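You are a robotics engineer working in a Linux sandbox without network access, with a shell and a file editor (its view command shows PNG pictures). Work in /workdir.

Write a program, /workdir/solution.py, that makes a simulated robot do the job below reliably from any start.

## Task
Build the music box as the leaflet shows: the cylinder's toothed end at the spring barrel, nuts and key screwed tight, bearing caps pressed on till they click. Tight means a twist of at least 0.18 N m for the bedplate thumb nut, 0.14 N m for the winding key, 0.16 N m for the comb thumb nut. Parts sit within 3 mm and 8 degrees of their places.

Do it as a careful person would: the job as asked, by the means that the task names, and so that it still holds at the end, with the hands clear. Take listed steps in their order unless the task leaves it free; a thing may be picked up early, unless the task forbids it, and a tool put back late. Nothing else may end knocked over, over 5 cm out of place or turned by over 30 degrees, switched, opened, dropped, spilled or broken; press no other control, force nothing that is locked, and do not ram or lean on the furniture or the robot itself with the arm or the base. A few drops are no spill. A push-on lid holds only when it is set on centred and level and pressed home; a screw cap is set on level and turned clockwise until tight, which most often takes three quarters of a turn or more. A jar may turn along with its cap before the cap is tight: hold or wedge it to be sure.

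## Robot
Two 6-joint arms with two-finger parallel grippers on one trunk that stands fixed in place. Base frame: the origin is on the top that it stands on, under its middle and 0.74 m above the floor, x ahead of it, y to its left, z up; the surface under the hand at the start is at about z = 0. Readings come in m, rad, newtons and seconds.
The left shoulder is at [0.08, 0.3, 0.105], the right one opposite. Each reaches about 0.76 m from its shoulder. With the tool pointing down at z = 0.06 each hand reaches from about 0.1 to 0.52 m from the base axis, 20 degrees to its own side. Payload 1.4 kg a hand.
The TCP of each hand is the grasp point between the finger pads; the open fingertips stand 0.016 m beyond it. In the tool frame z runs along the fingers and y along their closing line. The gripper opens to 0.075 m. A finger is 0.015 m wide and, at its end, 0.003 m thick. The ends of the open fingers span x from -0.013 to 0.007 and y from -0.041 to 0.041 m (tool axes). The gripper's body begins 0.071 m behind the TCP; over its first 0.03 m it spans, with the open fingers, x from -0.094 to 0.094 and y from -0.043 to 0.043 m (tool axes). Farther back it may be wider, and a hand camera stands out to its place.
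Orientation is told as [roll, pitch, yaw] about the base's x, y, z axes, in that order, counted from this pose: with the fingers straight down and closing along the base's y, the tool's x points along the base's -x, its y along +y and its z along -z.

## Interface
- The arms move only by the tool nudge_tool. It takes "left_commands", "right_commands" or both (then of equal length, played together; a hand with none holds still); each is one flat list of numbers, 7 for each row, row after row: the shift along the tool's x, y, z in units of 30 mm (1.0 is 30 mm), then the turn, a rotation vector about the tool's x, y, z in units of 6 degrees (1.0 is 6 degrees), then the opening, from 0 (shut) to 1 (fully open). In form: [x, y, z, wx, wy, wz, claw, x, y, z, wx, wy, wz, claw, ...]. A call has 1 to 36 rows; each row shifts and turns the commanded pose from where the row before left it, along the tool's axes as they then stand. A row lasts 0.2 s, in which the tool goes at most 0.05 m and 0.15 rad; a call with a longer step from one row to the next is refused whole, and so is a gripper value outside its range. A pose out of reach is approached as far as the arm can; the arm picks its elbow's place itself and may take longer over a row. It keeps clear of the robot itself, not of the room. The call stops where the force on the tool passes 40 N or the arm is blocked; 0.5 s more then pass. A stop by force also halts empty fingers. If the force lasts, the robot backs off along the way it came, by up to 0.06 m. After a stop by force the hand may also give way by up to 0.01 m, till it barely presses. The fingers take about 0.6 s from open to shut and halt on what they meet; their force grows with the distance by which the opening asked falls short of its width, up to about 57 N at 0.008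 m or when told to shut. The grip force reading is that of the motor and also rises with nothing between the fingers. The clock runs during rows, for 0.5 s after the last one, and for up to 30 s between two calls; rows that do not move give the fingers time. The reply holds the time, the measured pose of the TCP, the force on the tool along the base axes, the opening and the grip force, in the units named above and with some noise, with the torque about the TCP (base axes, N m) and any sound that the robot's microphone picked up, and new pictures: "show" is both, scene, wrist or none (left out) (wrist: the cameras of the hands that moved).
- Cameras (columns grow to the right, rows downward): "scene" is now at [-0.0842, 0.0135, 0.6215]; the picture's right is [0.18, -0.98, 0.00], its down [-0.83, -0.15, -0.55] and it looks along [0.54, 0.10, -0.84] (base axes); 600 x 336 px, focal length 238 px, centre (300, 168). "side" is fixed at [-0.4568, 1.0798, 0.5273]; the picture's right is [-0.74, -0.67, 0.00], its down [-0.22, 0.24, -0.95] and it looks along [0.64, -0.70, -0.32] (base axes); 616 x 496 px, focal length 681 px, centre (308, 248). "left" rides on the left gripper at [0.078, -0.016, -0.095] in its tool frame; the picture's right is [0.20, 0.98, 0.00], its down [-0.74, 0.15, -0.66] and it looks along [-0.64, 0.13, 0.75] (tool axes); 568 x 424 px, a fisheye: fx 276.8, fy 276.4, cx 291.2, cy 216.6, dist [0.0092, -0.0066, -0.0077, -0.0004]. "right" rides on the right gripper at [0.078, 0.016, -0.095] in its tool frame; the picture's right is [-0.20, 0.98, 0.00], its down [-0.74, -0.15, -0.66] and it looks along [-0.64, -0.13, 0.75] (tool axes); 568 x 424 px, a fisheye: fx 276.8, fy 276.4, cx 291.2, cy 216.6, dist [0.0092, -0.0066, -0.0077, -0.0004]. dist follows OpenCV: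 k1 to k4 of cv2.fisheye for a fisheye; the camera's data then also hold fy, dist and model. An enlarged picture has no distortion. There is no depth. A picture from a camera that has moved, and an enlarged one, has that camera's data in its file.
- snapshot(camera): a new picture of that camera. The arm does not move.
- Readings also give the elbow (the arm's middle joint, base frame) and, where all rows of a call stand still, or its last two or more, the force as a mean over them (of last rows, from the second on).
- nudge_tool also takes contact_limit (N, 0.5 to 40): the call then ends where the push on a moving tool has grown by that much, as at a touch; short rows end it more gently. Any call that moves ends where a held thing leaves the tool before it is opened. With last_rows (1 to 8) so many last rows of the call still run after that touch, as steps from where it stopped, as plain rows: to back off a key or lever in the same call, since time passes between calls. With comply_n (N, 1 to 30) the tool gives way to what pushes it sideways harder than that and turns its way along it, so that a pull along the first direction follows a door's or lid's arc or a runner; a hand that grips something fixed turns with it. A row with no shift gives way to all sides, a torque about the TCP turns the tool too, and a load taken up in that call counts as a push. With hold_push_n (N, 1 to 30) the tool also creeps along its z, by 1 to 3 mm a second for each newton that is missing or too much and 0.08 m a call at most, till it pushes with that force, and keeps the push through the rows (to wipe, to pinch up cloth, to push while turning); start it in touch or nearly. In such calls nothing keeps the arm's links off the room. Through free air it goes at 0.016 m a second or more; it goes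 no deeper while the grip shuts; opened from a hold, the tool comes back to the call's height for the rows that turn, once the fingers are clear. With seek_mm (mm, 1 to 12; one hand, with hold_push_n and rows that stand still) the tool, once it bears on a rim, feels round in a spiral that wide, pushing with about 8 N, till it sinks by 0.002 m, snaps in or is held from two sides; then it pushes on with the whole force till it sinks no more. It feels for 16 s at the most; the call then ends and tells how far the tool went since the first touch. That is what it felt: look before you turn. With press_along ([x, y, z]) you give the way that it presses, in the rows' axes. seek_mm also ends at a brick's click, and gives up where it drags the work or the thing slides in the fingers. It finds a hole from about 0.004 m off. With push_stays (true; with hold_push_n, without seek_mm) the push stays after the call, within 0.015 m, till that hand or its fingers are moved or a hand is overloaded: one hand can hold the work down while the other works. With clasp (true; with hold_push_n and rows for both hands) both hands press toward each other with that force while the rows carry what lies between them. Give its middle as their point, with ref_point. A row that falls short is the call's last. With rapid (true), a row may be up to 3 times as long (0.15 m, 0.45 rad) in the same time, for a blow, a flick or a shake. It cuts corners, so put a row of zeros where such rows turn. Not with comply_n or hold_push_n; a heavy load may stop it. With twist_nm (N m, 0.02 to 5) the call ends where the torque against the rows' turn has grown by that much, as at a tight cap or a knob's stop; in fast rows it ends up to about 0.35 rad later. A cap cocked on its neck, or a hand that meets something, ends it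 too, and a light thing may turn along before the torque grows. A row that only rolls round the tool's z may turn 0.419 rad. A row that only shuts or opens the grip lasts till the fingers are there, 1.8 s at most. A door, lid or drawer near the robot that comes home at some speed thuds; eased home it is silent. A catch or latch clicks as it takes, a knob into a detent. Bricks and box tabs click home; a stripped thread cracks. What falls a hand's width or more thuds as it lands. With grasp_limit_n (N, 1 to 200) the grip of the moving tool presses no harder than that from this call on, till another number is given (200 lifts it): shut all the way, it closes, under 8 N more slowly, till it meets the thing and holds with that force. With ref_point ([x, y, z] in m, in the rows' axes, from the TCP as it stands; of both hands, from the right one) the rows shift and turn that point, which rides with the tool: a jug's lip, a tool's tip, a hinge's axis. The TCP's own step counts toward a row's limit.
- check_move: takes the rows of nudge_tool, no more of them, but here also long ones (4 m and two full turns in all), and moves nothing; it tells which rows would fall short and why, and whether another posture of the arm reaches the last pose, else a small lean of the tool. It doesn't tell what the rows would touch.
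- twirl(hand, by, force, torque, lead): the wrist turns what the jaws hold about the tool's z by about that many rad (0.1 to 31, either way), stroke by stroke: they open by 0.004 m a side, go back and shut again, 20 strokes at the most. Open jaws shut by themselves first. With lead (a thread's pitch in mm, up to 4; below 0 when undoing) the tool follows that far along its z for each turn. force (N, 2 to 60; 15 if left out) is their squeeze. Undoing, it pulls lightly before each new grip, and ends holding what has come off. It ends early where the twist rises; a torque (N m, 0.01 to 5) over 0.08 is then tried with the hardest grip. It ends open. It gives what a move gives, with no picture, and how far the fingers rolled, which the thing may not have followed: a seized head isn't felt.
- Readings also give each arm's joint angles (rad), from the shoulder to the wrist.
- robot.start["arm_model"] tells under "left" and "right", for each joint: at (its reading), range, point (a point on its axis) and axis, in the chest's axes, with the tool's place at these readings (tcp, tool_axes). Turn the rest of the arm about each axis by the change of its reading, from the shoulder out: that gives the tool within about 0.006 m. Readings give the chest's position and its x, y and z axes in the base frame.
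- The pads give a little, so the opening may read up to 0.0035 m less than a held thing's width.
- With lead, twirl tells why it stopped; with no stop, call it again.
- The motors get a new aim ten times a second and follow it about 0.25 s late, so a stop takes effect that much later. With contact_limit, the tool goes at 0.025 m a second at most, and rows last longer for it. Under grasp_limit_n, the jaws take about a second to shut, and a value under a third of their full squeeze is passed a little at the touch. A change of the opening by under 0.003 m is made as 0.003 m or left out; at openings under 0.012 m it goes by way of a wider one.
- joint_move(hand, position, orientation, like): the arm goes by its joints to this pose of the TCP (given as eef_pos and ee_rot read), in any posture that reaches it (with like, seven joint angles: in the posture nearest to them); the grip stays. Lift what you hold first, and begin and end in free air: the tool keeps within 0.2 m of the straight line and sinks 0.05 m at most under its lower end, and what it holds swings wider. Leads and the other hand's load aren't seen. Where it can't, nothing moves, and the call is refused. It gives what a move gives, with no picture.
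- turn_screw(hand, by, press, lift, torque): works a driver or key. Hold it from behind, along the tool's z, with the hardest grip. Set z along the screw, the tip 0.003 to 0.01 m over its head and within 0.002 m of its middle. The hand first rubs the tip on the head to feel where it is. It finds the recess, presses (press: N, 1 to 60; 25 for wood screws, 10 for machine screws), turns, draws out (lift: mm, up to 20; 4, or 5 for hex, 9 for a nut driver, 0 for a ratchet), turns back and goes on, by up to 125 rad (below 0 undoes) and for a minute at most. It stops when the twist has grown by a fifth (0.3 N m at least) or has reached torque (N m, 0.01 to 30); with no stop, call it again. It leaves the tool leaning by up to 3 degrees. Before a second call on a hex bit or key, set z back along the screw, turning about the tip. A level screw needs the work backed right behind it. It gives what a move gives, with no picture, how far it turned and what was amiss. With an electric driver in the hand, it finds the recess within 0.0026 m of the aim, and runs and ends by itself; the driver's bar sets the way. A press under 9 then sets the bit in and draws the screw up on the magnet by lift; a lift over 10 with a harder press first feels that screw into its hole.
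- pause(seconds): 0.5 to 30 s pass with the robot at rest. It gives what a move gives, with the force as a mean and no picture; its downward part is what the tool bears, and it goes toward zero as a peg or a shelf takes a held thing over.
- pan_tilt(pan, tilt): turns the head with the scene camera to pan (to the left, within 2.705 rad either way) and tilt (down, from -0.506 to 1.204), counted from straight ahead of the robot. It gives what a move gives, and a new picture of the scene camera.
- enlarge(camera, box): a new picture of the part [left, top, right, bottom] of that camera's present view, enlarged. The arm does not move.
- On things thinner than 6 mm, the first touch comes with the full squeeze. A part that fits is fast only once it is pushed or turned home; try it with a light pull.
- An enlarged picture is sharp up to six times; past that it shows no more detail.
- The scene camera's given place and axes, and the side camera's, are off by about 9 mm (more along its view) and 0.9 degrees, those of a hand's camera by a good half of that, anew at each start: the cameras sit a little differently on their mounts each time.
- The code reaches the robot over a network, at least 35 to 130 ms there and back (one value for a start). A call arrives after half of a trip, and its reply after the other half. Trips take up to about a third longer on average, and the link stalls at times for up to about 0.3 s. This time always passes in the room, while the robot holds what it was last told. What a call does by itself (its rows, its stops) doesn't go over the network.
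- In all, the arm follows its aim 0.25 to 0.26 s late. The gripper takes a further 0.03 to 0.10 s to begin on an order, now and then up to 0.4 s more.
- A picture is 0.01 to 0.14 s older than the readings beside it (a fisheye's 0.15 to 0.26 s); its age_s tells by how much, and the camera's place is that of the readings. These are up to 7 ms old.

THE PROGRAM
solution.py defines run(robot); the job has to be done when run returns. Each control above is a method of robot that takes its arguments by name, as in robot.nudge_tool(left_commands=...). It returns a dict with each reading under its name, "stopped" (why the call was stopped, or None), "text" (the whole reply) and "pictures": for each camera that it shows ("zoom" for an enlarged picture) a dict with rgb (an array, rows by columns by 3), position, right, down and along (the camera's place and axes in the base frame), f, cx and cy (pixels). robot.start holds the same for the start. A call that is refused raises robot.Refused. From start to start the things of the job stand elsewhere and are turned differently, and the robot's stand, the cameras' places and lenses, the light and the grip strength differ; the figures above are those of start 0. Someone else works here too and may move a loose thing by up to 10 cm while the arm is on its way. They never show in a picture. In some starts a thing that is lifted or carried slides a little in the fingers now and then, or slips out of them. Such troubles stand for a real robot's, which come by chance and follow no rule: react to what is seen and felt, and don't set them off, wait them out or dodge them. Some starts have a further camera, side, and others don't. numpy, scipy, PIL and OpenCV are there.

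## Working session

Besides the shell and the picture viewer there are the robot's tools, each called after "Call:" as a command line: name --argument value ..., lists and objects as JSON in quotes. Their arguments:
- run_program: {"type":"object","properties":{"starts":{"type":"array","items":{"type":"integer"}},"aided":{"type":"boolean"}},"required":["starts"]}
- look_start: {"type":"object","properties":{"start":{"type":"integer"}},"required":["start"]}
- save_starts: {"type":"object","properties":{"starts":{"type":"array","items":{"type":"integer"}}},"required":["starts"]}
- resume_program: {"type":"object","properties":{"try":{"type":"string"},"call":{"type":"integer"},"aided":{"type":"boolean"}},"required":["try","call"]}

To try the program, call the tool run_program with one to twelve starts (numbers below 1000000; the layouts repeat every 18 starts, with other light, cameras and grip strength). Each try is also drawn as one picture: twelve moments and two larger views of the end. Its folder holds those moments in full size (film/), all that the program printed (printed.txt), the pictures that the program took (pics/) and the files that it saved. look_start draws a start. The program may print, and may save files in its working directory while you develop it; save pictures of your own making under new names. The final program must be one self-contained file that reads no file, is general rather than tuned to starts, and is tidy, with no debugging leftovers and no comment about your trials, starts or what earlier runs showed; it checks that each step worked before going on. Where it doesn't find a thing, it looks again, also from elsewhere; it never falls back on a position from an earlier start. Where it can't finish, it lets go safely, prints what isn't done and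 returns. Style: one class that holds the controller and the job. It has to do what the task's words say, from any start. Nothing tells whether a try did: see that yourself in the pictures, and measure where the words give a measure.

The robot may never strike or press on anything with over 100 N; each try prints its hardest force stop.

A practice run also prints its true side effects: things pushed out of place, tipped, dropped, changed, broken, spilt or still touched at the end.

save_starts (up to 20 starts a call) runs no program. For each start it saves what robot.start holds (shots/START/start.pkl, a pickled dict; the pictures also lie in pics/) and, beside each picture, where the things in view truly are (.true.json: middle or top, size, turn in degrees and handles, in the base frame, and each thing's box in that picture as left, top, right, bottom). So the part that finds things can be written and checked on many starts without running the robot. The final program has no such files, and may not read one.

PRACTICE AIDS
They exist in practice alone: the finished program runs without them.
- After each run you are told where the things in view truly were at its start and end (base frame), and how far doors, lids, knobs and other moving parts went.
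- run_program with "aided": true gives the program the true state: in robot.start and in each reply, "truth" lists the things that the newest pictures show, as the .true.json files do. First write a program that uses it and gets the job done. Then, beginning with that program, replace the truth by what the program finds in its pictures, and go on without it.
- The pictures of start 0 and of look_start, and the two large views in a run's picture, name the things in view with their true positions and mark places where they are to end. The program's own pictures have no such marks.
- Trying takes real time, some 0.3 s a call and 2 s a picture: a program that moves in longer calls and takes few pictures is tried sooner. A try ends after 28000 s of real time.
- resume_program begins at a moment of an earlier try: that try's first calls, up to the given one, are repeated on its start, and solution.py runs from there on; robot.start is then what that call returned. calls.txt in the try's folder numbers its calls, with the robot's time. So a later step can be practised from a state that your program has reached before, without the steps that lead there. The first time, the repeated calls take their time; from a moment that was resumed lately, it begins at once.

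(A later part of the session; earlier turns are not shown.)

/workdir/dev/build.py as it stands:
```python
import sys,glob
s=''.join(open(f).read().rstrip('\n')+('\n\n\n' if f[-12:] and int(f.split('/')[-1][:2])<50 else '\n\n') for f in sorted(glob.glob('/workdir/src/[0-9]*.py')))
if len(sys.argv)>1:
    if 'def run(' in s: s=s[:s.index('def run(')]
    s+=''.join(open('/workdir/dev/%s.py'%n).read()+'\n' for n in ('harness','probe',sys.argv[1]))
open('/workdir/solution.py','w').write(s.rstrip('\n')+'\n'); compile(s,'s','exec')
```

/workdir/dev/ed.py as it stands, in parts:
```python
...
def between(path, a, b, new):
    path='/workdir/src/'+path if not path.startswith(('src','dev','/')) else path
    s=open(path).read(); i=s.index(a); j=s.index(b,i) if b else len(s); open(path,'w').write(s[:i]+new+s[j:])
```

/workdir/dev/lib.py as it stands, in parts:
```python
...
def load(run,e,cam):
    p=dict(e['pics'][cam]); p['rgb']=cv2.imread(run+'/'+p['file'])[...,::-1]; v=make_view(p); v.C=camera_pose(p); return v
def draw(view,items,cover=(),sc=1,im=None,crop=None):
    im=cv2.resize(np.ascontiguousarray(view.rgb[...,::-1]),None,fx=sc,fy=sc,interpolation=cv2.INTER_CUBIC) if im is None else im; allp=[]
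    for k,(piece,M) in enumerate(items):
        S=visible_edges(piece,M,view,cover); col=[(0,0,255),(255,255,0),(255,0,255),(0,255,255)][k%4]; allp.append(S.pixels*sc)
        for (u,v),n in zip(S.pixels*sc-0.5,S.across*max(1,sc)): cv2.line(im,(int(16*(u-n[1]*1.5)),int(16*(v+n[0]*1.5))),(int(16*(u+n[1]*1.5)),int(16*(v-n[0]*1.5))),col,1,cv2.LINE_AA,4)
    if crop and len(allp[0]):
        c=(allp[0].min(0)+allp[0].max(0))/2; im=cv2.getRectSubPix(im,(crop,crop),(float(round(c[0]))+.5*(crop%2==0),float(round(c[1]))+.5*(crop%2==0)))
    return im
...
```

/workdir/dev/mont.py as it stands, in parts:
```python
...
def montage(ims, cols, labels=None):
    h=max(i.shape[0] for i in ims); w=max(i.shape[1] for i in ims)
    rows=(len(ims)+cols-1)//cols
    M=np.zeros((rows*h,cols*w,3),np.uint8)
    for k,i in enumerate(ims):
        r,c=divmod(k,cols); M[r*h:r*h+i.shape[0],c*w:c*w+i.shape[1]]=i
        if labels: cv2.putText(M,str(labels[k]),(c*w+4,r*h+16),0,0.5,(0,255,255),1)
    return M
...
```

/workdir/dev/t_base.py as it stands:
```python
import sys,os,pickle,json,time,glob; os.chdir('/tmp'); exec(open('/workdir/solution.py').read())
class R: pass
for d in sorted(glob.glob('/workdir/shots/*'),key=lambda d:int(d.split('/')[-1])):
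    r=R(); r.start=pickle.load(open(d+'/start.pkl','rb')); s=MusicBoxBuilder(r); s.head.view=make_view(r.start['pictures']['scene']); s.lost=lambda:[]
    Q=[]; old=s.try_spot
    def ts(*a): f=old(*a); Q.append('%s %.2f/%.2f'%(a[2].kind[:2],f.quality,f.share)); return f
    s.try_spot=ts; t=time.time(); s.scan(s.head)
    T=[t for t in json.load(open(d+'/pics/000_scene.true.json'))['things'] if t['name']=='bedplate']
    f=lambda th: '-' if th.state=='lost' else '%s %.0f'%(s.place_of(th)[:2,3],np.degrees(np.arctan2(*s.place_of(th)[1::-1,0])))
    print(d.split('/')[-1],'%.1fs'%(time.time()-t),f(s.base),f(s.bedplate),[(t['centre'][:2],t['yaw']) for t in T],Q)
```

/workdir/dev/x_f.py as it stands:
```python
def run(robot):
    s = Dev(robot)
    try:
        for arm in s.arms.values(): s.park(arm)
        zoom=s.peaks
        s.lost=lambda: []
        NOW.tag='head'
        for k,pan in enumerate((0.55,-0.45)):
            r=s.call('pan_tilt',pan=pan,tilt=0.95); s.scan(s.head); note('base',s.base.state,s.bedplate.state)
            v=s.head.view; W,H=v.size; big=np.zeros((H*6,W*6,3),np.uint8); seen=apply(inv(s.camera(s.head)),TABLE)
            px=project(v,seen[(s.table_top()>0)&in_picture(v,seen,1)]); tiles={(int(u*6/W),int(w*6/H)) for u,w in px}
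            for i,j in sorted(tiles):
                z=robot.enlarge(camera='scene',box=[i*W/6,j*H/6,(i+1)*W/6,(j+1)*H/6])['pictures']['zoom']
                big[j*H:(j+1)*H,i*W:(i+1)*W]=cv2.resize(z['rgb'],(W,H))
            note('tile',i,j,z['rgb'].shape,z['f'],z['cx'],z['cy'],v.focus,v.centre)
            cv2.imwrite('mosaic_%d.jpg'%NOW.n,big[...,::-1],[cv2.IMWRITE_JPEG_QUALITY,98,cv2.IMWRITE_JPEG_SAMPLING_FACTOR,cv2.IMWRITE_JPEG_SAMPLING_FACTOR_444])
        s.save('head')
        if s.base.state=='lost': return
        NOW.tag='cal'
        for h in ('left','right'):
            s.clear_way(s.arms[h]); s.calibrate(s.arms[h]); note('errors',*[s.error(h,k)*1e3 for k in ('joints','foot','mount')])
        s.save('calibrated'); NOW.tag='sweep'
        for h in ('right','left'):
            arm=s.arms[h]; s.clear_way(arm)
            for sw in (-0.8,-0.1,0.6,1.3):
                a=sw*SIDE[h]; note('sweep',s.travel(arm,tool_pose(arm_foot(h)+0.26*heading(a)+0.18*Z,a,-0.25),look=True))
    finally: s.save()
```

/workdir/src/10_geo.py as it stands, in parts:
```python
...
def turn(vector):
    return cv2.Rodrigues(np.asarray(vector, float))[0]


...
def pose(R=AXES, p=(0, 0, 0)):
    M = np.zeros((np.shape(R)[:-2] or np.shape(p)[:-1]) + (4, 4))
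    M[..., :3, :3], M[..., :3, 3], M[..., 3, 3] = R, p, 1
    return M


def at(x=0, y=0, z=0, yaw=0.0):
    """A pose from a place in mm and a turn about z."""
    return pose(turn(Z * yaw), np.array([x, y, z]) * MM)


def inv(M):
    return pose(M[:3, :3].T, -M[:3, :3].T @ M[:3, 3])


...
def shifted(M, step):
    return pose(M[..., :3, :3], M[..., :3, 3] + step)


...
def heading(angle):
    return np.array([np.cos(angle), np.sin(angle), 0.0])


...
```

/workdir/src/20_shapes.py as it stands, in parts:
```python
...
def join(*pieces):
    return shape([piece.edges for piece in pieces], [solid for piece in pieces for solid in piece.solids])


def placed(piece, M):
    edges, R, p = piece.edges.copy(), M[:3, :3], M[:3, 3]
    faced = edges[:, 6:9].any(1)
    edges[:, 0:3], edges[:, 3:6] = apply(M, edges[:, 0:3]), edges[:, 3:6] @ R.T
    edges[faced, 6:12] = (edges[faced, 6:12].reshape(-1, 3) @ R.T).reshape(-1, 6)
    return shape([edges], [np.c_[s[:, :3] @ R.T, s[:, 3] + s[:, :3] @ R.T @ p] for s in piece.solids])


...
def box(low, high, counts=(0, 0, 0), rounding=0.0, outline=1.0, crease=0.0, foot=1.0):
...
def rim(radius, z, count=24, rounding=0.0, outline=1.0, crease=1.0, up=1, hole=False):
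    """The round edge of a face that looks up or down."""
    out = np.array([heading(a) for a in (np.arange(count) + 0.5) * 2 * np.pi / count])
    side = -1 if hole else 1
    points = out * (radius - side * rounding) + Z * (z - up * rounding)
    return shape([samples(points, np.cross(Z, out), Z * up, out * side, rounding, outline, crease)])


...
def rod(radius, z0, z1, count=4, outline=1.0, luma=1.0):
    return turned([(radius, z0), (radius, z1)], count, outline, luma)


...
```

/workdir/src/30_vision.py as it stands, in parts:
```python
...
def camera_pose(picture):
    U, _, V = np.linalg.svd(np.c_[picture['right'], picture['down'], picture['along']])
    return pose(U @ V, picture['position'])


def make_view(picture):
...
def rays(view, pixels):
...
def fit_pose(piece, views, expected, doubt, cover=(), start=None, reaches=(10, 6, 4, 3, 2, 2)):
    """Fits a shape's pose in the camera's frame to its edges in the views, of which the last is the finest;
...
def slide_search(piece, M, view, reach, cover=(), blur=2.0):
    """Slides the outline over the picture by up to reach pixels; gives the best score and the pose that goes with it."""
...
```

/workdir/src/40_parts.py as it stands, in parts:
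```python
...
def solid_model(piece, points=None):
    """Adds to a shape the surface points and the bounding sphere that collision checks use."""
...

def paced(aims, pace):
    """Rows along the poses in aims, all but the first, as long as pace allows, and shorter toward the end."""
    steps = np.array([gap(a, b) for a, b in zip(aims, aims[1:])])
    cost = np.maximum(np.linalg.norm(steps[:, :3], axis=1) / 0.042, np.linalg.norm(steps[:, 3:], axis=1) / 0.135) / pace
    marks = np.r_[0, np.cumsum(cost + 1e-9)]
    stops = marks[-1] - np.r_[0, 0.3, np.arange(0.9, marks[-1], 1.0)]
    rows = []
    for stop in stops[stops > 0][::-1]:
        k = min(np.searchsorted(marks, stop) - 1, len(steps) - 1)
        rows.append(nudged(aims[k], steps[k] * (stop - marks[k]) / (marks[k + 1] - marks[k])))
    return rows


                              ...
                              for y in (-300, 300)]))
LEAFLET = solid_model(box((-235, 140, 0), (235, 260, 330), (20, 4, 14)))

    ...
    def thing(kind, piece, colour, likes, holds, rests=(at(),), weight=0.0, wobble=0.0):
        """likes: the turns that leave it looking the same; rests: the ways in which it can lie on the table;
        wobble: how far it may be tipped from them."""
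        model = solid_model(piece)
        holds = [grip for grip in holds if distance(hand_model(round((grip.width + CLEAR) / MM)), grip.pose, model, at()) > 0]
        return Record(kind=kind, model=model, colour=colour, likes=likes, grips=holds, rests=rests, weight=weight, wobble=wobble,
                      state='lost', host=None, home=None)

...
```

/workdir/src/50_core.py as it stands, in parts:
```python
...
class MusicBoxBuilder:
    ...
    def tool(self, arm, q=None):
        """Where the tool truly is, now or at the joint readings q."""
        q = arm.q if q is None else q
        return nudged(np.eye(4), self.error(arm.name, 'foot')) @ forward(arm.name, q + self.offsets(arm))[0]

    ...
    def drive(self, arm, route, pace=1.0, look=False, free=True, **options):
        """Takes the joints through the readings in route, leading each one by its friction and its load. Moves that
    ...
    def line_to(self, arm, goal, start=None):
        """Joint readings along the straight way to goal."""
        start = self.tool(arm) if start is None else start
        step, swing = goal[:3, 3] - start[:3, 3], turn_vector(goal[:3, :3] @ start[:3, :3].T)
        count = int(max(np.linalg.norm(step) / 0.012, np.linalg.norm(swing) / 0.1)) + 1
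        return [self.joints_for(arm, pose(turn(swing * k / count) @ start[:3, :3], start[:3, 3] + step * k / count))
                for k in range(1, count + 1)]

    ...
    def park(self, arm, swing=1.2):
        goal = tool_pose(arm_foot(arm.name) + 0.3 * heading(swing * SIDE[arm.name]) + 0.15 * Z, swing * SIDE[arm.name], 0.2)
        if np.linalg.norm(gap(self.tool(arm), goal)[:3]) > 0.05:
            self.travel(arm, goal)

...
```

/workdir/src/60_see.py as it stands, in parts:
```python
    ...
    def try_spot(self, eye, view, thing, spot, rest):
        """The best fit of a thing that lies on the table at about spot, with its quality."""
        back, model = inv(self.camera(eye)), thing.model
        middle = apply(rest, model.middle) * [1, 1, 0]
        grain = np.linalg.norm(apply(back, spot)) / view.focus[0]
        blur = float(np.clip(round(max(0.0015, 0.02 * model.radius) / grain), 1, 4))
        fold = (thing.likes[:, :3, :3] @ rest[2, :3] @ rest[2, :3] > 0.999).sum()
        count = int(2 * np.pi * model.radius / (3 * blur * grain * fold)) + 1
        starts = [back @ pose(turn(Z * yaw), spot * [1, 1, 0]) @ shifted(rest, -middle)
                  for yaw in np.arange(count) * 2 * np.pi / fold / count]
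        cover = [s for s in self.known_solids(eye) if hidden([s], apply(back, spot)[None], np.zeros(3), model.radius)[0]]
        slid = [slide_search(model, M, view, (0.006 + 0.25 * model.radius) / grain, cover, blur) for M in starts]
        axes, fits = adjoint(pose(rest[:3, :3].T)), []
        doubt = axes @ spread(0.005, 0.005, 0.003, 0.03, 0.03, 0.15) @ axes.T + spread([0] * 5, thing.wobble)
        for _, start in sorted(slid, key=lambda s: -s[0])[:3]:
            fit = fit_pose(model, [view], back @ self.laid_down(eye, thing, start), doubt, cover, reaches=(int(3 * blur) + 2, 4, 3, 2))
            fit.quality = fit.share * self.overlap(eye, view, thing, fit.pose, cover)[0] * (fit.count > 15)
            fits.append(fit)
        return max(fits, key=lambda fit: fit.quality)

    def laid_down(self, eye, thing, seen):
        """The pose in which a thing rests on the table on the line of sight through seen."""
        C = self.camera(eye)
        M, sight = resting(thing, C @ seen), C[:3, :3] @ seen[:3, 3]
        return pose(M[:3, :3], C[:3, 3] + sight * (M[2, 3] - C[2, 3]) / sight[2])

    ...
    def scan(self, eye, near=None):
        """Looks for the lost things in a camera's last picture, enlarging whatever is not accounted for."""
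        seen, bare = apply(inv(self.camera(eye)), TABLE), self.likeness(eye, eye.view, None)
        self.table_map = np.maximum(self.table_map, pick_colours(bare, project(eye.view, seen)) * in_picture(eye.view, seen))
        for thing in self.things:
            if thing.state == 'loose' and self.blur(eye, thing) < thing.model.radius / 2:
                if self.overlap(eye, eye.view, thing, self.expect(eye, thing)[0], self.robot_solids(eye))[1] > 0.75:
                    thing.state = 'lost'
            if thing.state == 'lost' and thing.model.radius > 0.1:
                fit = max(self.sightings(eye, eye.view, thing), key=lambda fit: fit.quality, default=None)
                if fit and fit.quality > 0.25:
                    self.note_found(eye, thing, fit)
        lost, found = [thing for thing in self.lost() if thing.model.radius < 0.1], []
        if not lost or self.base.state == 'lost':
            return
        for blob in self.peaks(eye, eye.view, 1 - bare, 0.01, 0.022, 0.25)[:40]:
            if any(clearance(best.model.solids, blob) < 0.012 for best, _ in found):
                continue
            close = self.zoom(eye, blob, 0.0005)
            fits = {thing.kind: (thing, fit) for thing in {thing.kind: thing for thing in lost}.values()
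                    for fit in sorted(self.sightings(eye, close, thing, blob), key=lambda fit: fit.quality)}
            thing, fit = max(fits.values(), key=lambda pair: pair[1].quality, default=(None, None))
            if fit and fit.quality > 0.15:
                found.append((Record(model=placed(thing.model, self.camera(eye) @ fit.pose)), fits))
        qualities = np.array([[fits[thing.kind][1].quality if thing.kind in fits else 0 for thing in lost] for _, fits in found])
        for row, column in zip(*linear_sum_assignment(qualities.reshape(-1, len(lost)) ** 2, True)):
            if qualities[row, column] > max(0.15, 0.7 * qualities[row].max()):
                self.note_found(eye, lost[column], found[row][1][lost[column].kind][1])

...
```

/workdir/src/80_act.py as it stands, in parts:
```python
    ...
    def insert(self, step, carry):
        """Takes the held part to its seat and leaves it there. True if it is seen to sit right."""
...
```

View /workdir/start0/pics/000_side.png

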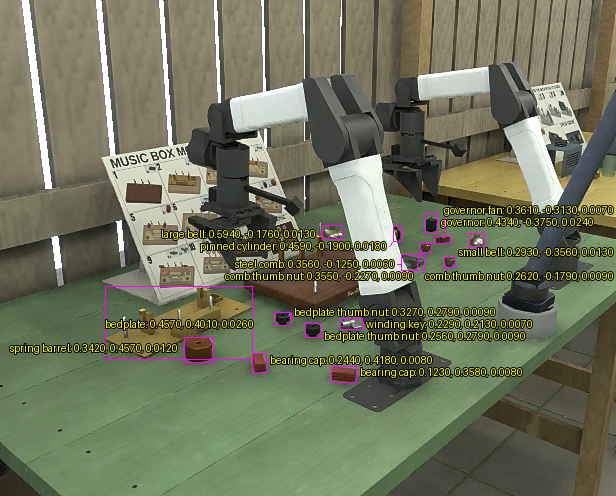

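```bash
cd /workdir && python3 - <<'EOF'
import sys; sys.path.insert(0,'dev'); from lib import *
for k in (0,1,9):
    st=pickle.load(open('shots/%d/start.pkl'%k,'rb')); print(k,list(st['pictures']),st['pictures']['scene']['position'],st['head pan, tilt'] if 'head pan, tilt' in st else [x for x in st if 'head' in x])
st=pickle.load(open('shots/0/start.pkl','rb')); p=st['pictures']['side']; v=make_view(p); C=camera_pose(p)
for px in ((529,332),(501,325),(557,325),(529,303),(530,288),(537,270),(522,262),(556,275),(560,215),(612,150),(600,150)):
    d=C[:3,:3]@rays(v,np.array(px,float)); print(px,(C[:3,3]-d*C[1,3]/d[1])*1e3)
ims=[]
for k in (0,1,9):
  st=pickle.load(open('shots/%d/start.pkl'%k,'rb'))
  for cam in ('side','scene'):
    if cam not in st['pictures']: continue
    p=st['pictures'][cam]; v=make_view(p); C=camera_pose(p)
    m=join(placed(join(rod(55,0,45,3),rim(55,45),rim(55,0),box((-45,-35,45),(45,35,75),(4,4,3))),at(0)),placed(rod(28,0,500,30),pose(turn(-Y*0.45),[0.01,0,0.06])))
    im=draw(v,[(m,inv(C))],sc=1); ims.append(im)
cv2.imwrite('dev/m1.png',montage(ims,3))
EOF
```

```text
0 ['scene', 'right', 'left', 'side'] [-0.08  0.01  0.62] [0.176, 0.995]
1 ['scene', 'right', 'left', 'side'] [-0.09 -0.01  0.62] [-0.154, 1.031]
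9 ['scene', 'right', 'left', 'side'] [-0.08 -0.    0.62] [-0.026, 0.986]
(529, 332) [-10.79   0.    -4.49]
(501, 325) [42.95  0.   -7.78]
(557, 325) [-58.49   0.    24.26]
(529, 303) [-4.81  0.   49.82]
(530, 288) [-3.56  0.   77.93]
(537, 270) [-12.31   0.   113.73]
(522, 262) [ 15.97   0.   121.5 ]
(556, 275) [-46.02   0.   113.2 ]
(560, 215) [-40.23   0.   217.53]
(612, 150) [-107.52    0.    333.8 ]
(600, 150) [-89.72   0.   331.57]
```

View /workdir/dev/m1.png

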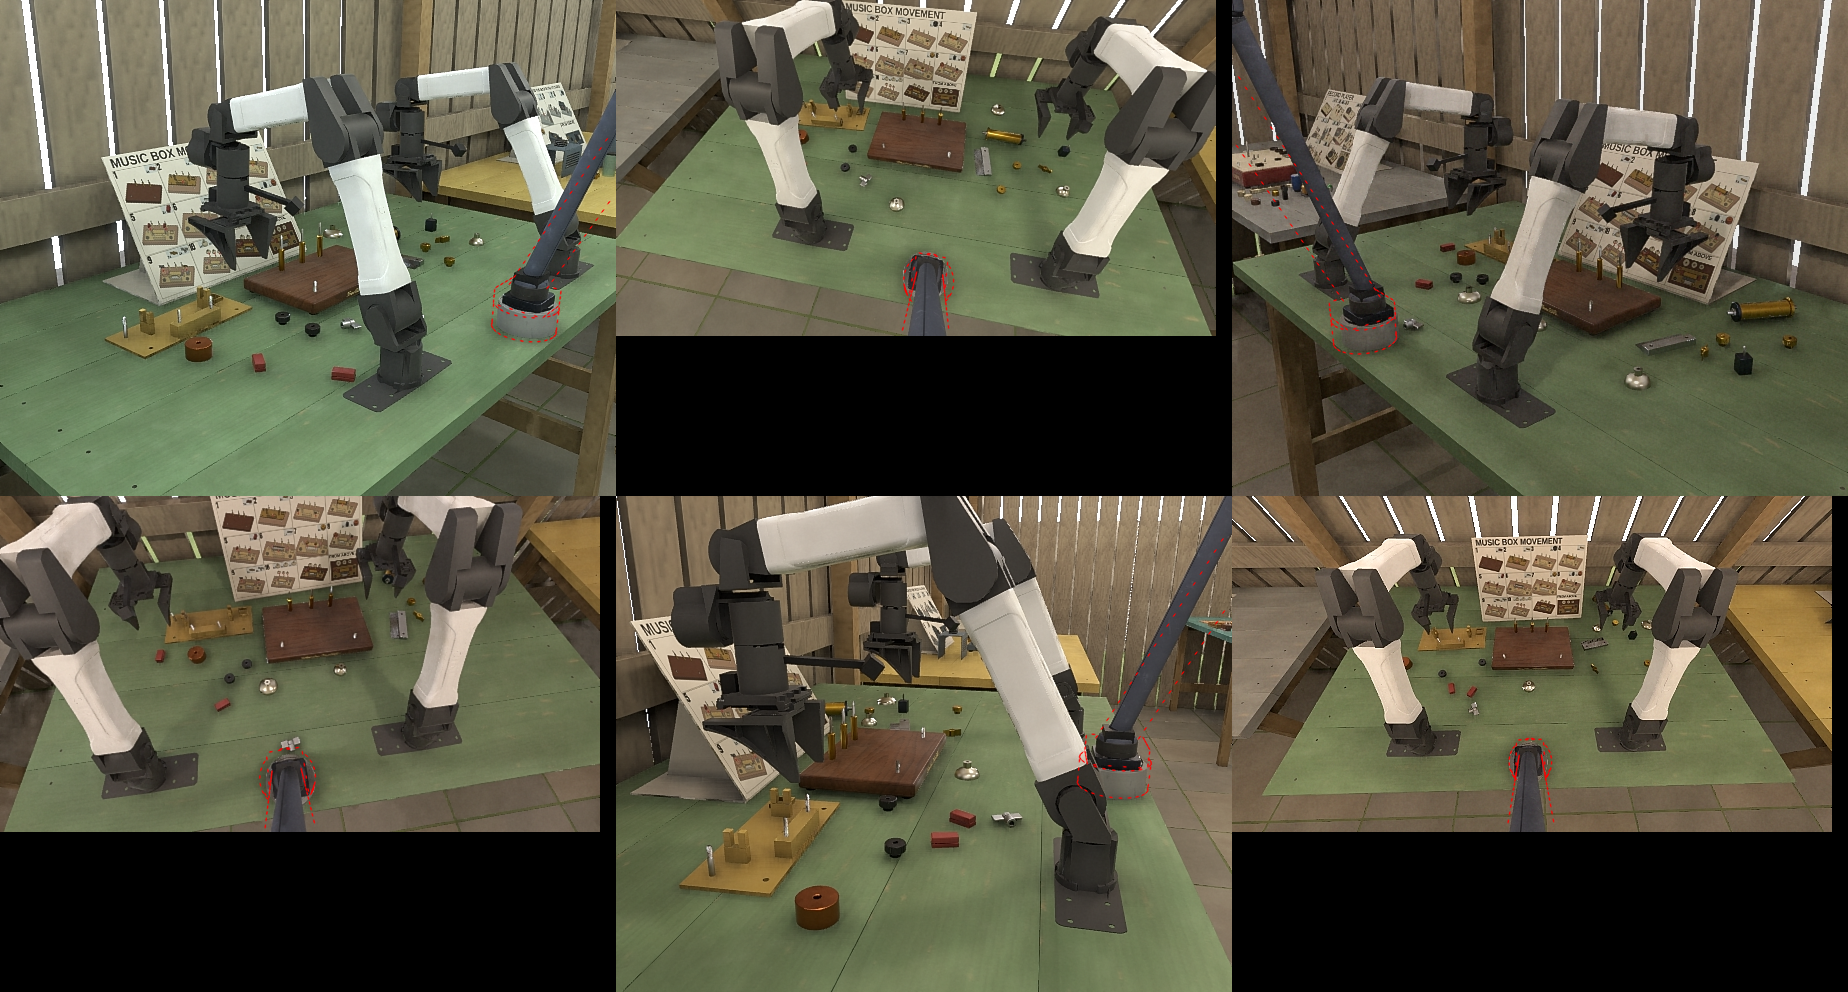

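```bash
cd /workdir && python3 - <<'EOF'
import sys; sys.path.insert(0,'dev'); from ed import *
between('40_parts.py',"FIXTURES = solid_model(","LEAFLET =",'''FIXTURES = solid_model(join(rod(52, 0, 46), rim(52, 46), rod(40, 46, 98), rim(40, 98),
                            placed(rod(26, 0, 450, 30), pose(turn(-0.4 * Y), [0.012, 0, 0.07])),
                            *[placed(join(box((-38, -102, 0), (38, 102, 6), (4, 10, 0)), rod(45, 0, 150, 8)), at(60, y))
                              for y in (-300, 300)]))
''')
EOF
python3 dev/build.py x_f; python3 dev/t_base.py | cut -c1-150
```

```text
0 2.5s [0.4  0.09] -90 [0.46 0.41] -86 [([0.457, 0.401], -86.0)] ['ba 0.60/0.78', 'ba 0.07/0.33', 'ba 0.05/0.38', 'be 0.62/0.77', 'be 0.09/0.34', 'be 
1 2.1s [ 0.39 -0.12] -90 [0.46 0.18] -91 [([0.47, 0.185], -90.0)] ['ba 0.62/0.79', 'ba 0.07/0.34', 'ba 0.05/0.36', 'be 0.63/0.70']
2 2.0s [0.39 0.28] -91 [0.46 0.59] -89 [([0.466, 0.588], -89.0)] ['ba 0.53/0.72', 'ba 0.05/0.34', 'ba 0.04/0.28', 'be 0.53/0.62', 'be 0.53/0.62', 'be 
3 2.2s [0.4 0.3] -89 - [([0.478, 0.664], 85.0)] ['ba 0.58/0.76', 'ba 0.07/0.39', 'ba 0.06/0.32', 'be 0.04/0.22', 'be 0.03/0.29']
4 2.1s [0.4 0.3] -90 - [([0.467, 0.581], -93.0)] ['ba 0.66/0.80', 'ba 0.08/0.39', 'ba 0.09/0.45', 'be 0.08/0.58', 'be 0.01/0.19', 'be 0.01/0.18']
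5 2.0s [0.39 0.36] -91 - [([0.456, 0.663], -85.0)] ['ba 0.48/0.69', 'ba 0.08/0.48', 'ba 0.03/0.23', 'be 0.03/0.26', 'be 0.02/0.15', 'be 0.02/0.22']
6 2.7s [0.4  0.23] -90 - [([0.47, 0.535], -90.0)] ['ba 0.63/0.83', 'ba 0.07/0.32', 'ba 0.07/0.38', 'be 0.09/0.34', 'be 0.09/0.28', 'be 0.14/0.41']
7 2.1s [ 0.39 -0.02] -91 - [([0.602, 0.324], -177.0)] ['ba 0.74/0.90', 'ba 0.09/0.35', 'ba 0.08/0.33', 'be 0.17/0.34', 'be 0.09/0.40']
8 2.7s - [0.37 0.72] 94 [([0.383, 0.711], 93.0)] ['ba 0.19/0.37', 'ba 0.04/0.42', 'ba 0.01/0.27', 'be 0.49/0.61', 'be 0.10/0.52', 'be 0.02/0.23']
9 2.1s [ 0.39 -0.02] -90 [0.45 0.26] 92 [([0.453, 0.291], -87.0)] ['ba 0.64/0.81', 'ba 0.09/0.41', 'ba 0.10/0.39', 'be 0.30/0.42', 'be 0.05/0.19', 'be
10 2.9s [ 0.35 -0.06] -90 [0.42 0.24] -90 [([0.42, 0.235], -90.0)] ['ba 0.63/0.79', 'ba 0.10/0.41', 'ba 0.02/0.40', 'be 0.68/0.74', 'be 0.02/0.24', 'b
11 2.7s [0.41 0.18] -91 - [([0.47, 0.485], -90.0)] ['ba 0.67/0.84', 'ba 0.09/0.41', 'ba 0.07/0.38', 'be 0.06/0.22', 'be 0.12/0.34', 'be 0.01/0.17']
12 2.1s [0.4  0.28] -90 [0.47 0.59] -90 [([0.47, 0.585], -90.0)] ['ba 0.54/0.72', 'ba 0.06/0.32', 'ba 0.06/0.31', 'be 0.61/0.68', 'be 0.08/0.39', 'be 
13 2.5s [0.41 0.1 ] -89 [0.48 0.41] -89 [([0.47, 0.385], -90.0)] ['ba 0.64/0.85', 'ba 0.07/0.34', 'ba 0.07/0.32', 'be 0.56/0.72', 'be 0.01/0.21']
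14 2.4s [0.4  0.09] -88 - [([0.57, 0.426], -151.0)] ['ba 0.45/0.57', 'ba 0.07/0.37', 'ba 0.08/0.33', 'be 0.14/0.38', 'be 0.04/0.24', 'be 0.10/0.34']
15 2.4s [0.41 0.27] -90 - [([0.524, 0.659], 67.0)] ['ba 0.69/0.87', 'ba 0.08/0.37', 'ba 0.06/0.35', 'be 0.16/0.41', 'be 0.14/0.41', 'be 0.02/0.34']
16 2.4s [0.28 0.23] -91 - [([0.37, 0.535], -90.0)] ['ba 0.62/0.79', 'ba 0.19/0.48', 'ba 0.01/0.21', 'be 0.24/0.48', 'be 0.19/0.43', 'be 0.04/0.25']
17 2.7s [0.29 0.27] -91 - [([0.453, 0.679], -101.0)] ['ba 0.55/0.74', 'ba 0.07/0.37', 'ba 0.13/0.43', 'be 0.16/0.43', 'be 0.02/0.26', 'be 0.01/0.27']
1001 2.3s [0.41 0.17] -91 - [([0.47, 0.485], -90.0)] ['ba 0.55/0.72', 'ba 0.09/0.42', 'ba 0.08/0.42', 'be 0.21/0.39', 'be 0.12/0.35', 'be 0.12/0.43']
2002 2.2s [0.4  0.28] -91 - [([0.467, 0.581], -93.0)] ['ba 0.60/0.75', 'ba 0.07/0.33', 'ba 0.08/0.43', 'be 0.15/0.38', 'be 0.14/0.43', 'be 0.08/0.51']
3003 1.9s [0.4  0.29] -90 - [([0.524, 0.659], 67.0)] ['ba 0.58/0.76', 'ba 0.09/0.38', 'ba 0.08/0.41', 'be 0.05/0.30', 'be 0.15/0.38', 'be 0.10/0.37']
4004 2.1s - [0.38 0.74] 93 [([0.383, 0.711], 93.0)] ['ba 0.15/0.37', 'ba 0.07/0.44', 'ba 0.01/0.26', 'be 0.39/0.49', 'be 0.09/0.51', 'be 0.02/0.25']
5005 2.4s [ 0.39 -0.11] -90 [0.46 0.2 ] -89 [([0.47, 0.185], -90.0)] ['ba 0.67/0.85', 'ba 0.10/0.43', 'ba 0.08/0.35', 'be 0.71/0.78', 'be 0.05/0.33']
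6006 1.9s [0.39 0.28] -90 [0.46 0.58] -89 [([0.47, 0.585], -90.0)] ['ba 0.52/0.69', 'ba 0.06/0.34', 'ba 0.07/0.34', 'be 0.58/0.65', 'be 0.08/0.39', 'b
7007 1.8s [0.4  0.28] -89 - [([0.456, 0.663], -85.0)] ['ba 0.27/0.50', 'ba 0.03/0.32', 'ba 0.14/0.44', 'be 0.07/0.25', 'be 0.03/0.24', 'be 0.04/0.24']
8008 2.7s [0.29 0.23] -89 - [([0.37, 0.535], -90.0)] ['ba 0.57/0.74', 'ba 0.07/0.36', 'ba 0.08/0.38', 'be 0.21/0.43', 'be 0.18/0.40', 'be 0.04/0.25']
9009 1.6s [ 0.38 -0.03] -90 [0.44 0.25] 94 [([0.453, 0.291], -87.0)] ['ba 0.62/0.80', 'ba 0.07/0.37', 'ba 0.07/0.33', 'be 0.29/0.41']
10010 2.1s [0.39 0.27] -90 [0.46 0.58] -89 [([0.466, 0.588], -89.0)] ['ba 0.51/0.70', 'ba 0.08/0.47', 'ba 0.07/0.31', 'be 0.53/0.63', 'be 0.53/0.63', 
11011 2.5s [0.37 0.08] -90 [0.45 0.38] -91 [([0.47, 0.385], -90.0)] ['ba 0.61/0.80', 'ba 0.06/0.40', 'ba 0.10/0.32', 'be 0.52/0.62', 'be 0.05/0.43', '
12012 2.4s [0.4  0.23] -90 - [([0.47, 0.535], -90.0)] ['ba 0.58/0.77', 'ba 0.07/0.36', 'ba 0.05/0.27', 'be 0.23/0.49', 'be 0.19/0.47', 'be 0.03/0.13']
```

```bash
cd /workdir && python3 - <<'EOF'
import sys; sys.path.insert(0,'dev'); from lib import *
for k in range(18):
    st=pickle.load(open('shots/%d/start.pkl'%k,'rb')); print(k,np.array(st['left_eef_pos']),np.array(st['right_eef_pos']),'side' in st['pictures'],end=' | ' if k%2==0 else '\n')
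ims=[]
for k in (16,17,5,8,8008,9):
    f='shots/%d/pics/000_side.png'%k
    if os.path.exists(f): ims.append(cv2.imread(f))
cv2.imwrite('dev/m1.png',montage(ims[:6],3))
EOF
```

```text
0 [0.39 0.29 0.12] [ 0.4  -0.29  0.12] True | 1 [0.4  0.29 0.11] [ 0.4  -0.29  0.12] True
2 [0.19 0.63 0.11] [ 0.4  -0.29  0.12] True | 3 [0.4  0.29 0.11] [ 0.4  -0.29  0.12] True
4 [0.4  0.29 0.11] [ 0.4  -0.29  0.12] True | 5 [0.4  0.29 0.12] [ 0.4  -0.29  0.12] True
6 [0.4  0.29 0.11] [ 0.4  -0.29  0.12] True | 7 [0.4  0.29 0.11] [ 0.4  -0.29  0.12] True
8 [0.4  0.29 0.11] [ 0.4  -0.29  0.12] True | 9 [0.4  0.29 0.12] [ 0.4  -0.29  0.12] True
10 [0.4  0.29 0.11] [ 0.4  -0.3   0.12] True | 11 [0.4  0.29 0.12] [ 0.4  -0.29  0.13] True
12 [0.19 0.63 0.11] [ 0.4  -0.29  0.12] True | 13 [0.4  0.29 0.11] [ 0.4  -0.29  0.12] True
14 [0.4  0.29 0.11] [ 0.4  -0.29  0.12] True | 15 [0.4  0.29 0.11] [ 0.4  -0.29  0.12] True
16 [0.4  0.29 0.11] [ 0.4  -0.29  0.12] True | 17 [0.4  0.29 0.11] [ 0.4  -0.29  0.12] True
```

View /workdir/dev/m1.png

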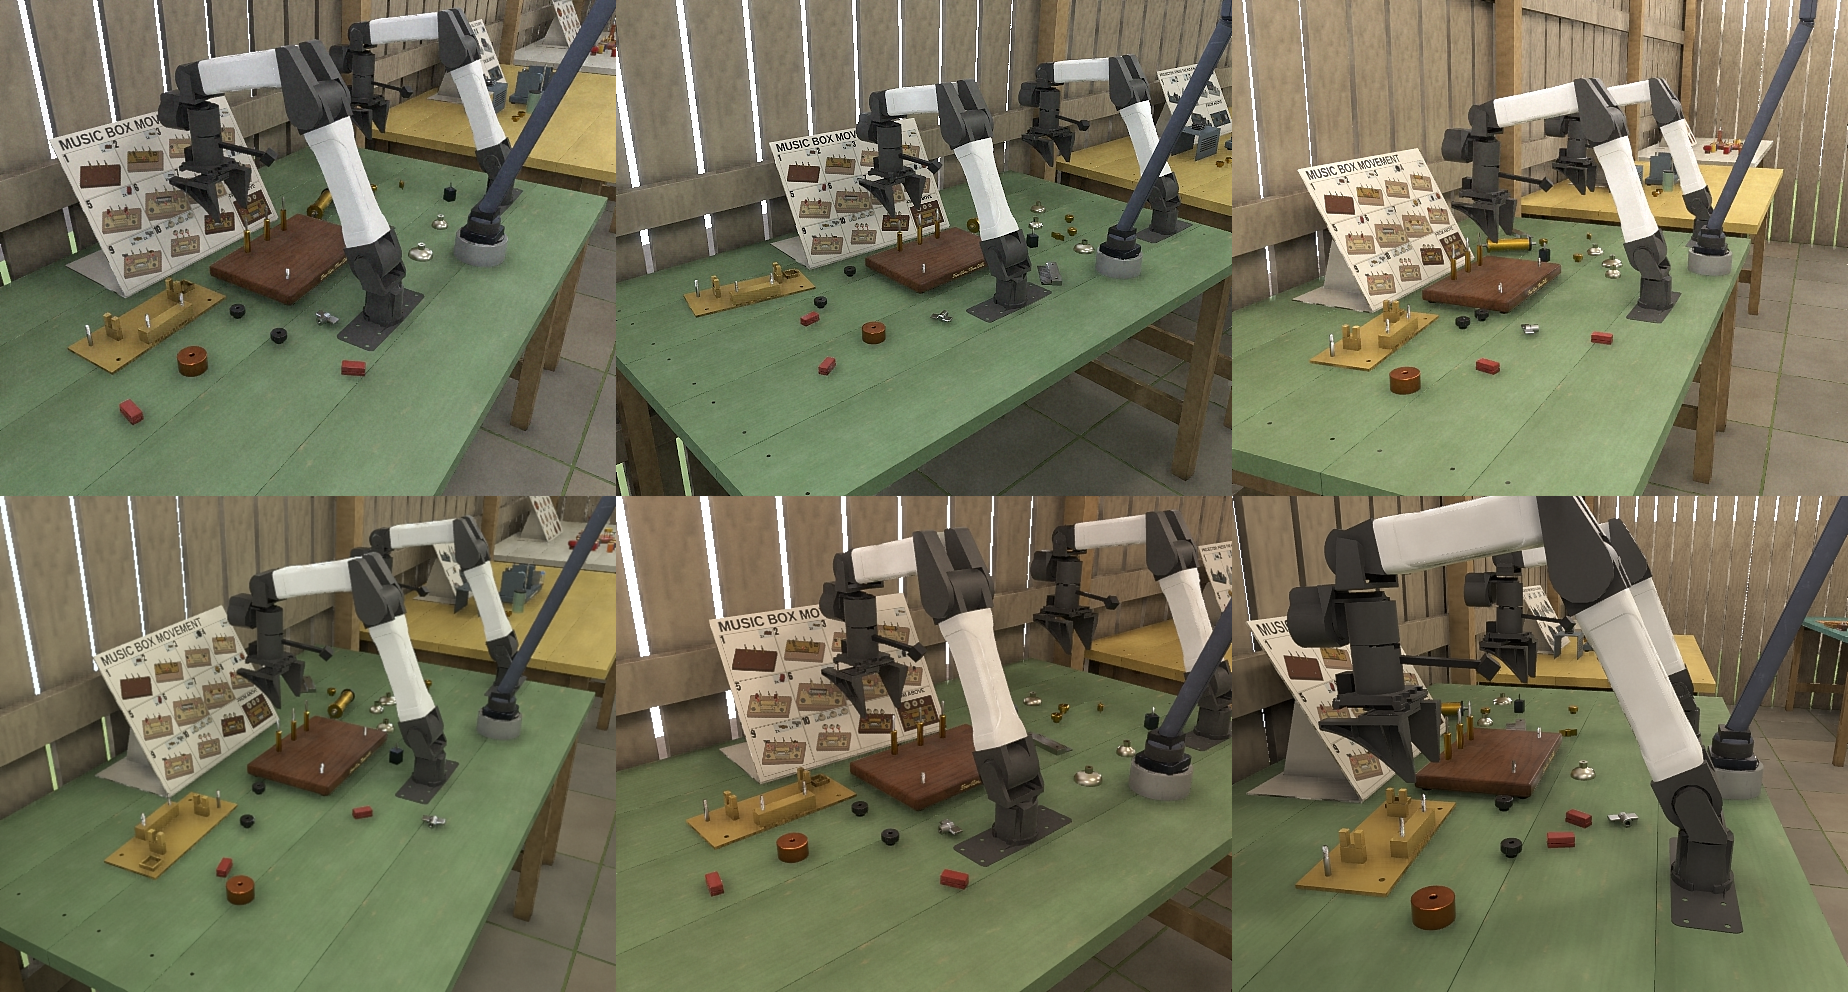

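```bash
cd /workdir && python3 - <<'EOF'
import sys; sys.path.insert(0,'dev'); from ed import *
sub('40_parts.py',"LEAFLET = solid_model(box((-235, 140, 0), (235, 260, 330), (20, 4, 14)))",
"""LEAFLET = solid_model(placed(box((-235, 0, -50), (235, 120, 340), (30, 4, 24)), pose(turn(-0.35 * X), 0.14 * Y)))""")
sub('60_see.py',"""        for _, start in sorted(slid, key=lambda s: -s[0])[:3]:
            fit = fit_pose(model, [view], back @ self.laid_down(eye, thing, start), doubt""","""        starts = [start for _, start in sorted(slid, key=lambda s: -s[0])[:3]]
        if fold == 1:
            starts.append(slide_search(model, starts[0] @ reversal(thing, rest), view, 0.03 / grain, cover, blur)[1])
        for start in starts:
            fit = fit_pose(model, [view], back @ self.laid_down(eye, thing, start), doubt""")
sub('40_parts.py',"def paced(aims, pace):",'''def reversal(thing, M):
    """The half turn about the upright through its middle, for a thing at M, in its own frame."""
    return pose(p=thing.model.middle) @ pose(turn(np.pi * M[2, :3])) @ pose(p=-thing.model.middle)


def paced(aims, pace):''')
sub('60_see.py',"fit and fit.quality > 0.25","fit and fit.quality > 0.33")
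sub('dev/x_f.py',"""        for arm in s.arms.values(): s.park(arm)
""","""        for arm in s.arms.values():
            s.drive(arm, s.line_to(arm, shifted(s.tool(arm), 0.05 * Z - 0.04 * heading(arm.q[0])))); s.park(arm)
""")
EOF
python3 dev/build.py x_f; python3 dev/t_base.py | cut -c1-150 | grep "^9\|^7 \|^0"
```

```text
0 2.7s [0.4  0.09] -90 [0.46 0.41] -86 [([0.457, 0.401], -86.0)] ['ba 0.60/0.78', 'ba 0.07/0.30', 'ba 0.05/0.38', 'be 0.62/0.77', 'be 0.09/0.34', 'be 
7 2.5s [ 0.39 -0.02] -91 - [([0.602, 0.324], -177.0)] ['ba 0.74/0.90', 'ba 0.09/0.35', 'ba 0.08/0.33', 'be 0.23/0.37', 'be 0.09/0.40', 'be 0.08/0.87']
9 2.2s [ 0.39 -0.02] -90 [0.45 0.29] -88 [([0.453, 0.291], -87.0)] ['ba 0.64/0.81', 'ba 0.09/0.41', 'ba 0.11/0.38', 'be 0.66/0.72', 'be 0.05/0.19', 'b
9009 1.6s [ 0.38 -0.03] -90 [0.44 0.28] -87 [([0.453, 0.291], -87.0)] ['ba 0.62/0.80', 'ba 0.07/0.37', 'ba 0.07/0.33', 'be 0.69/0.75']
```

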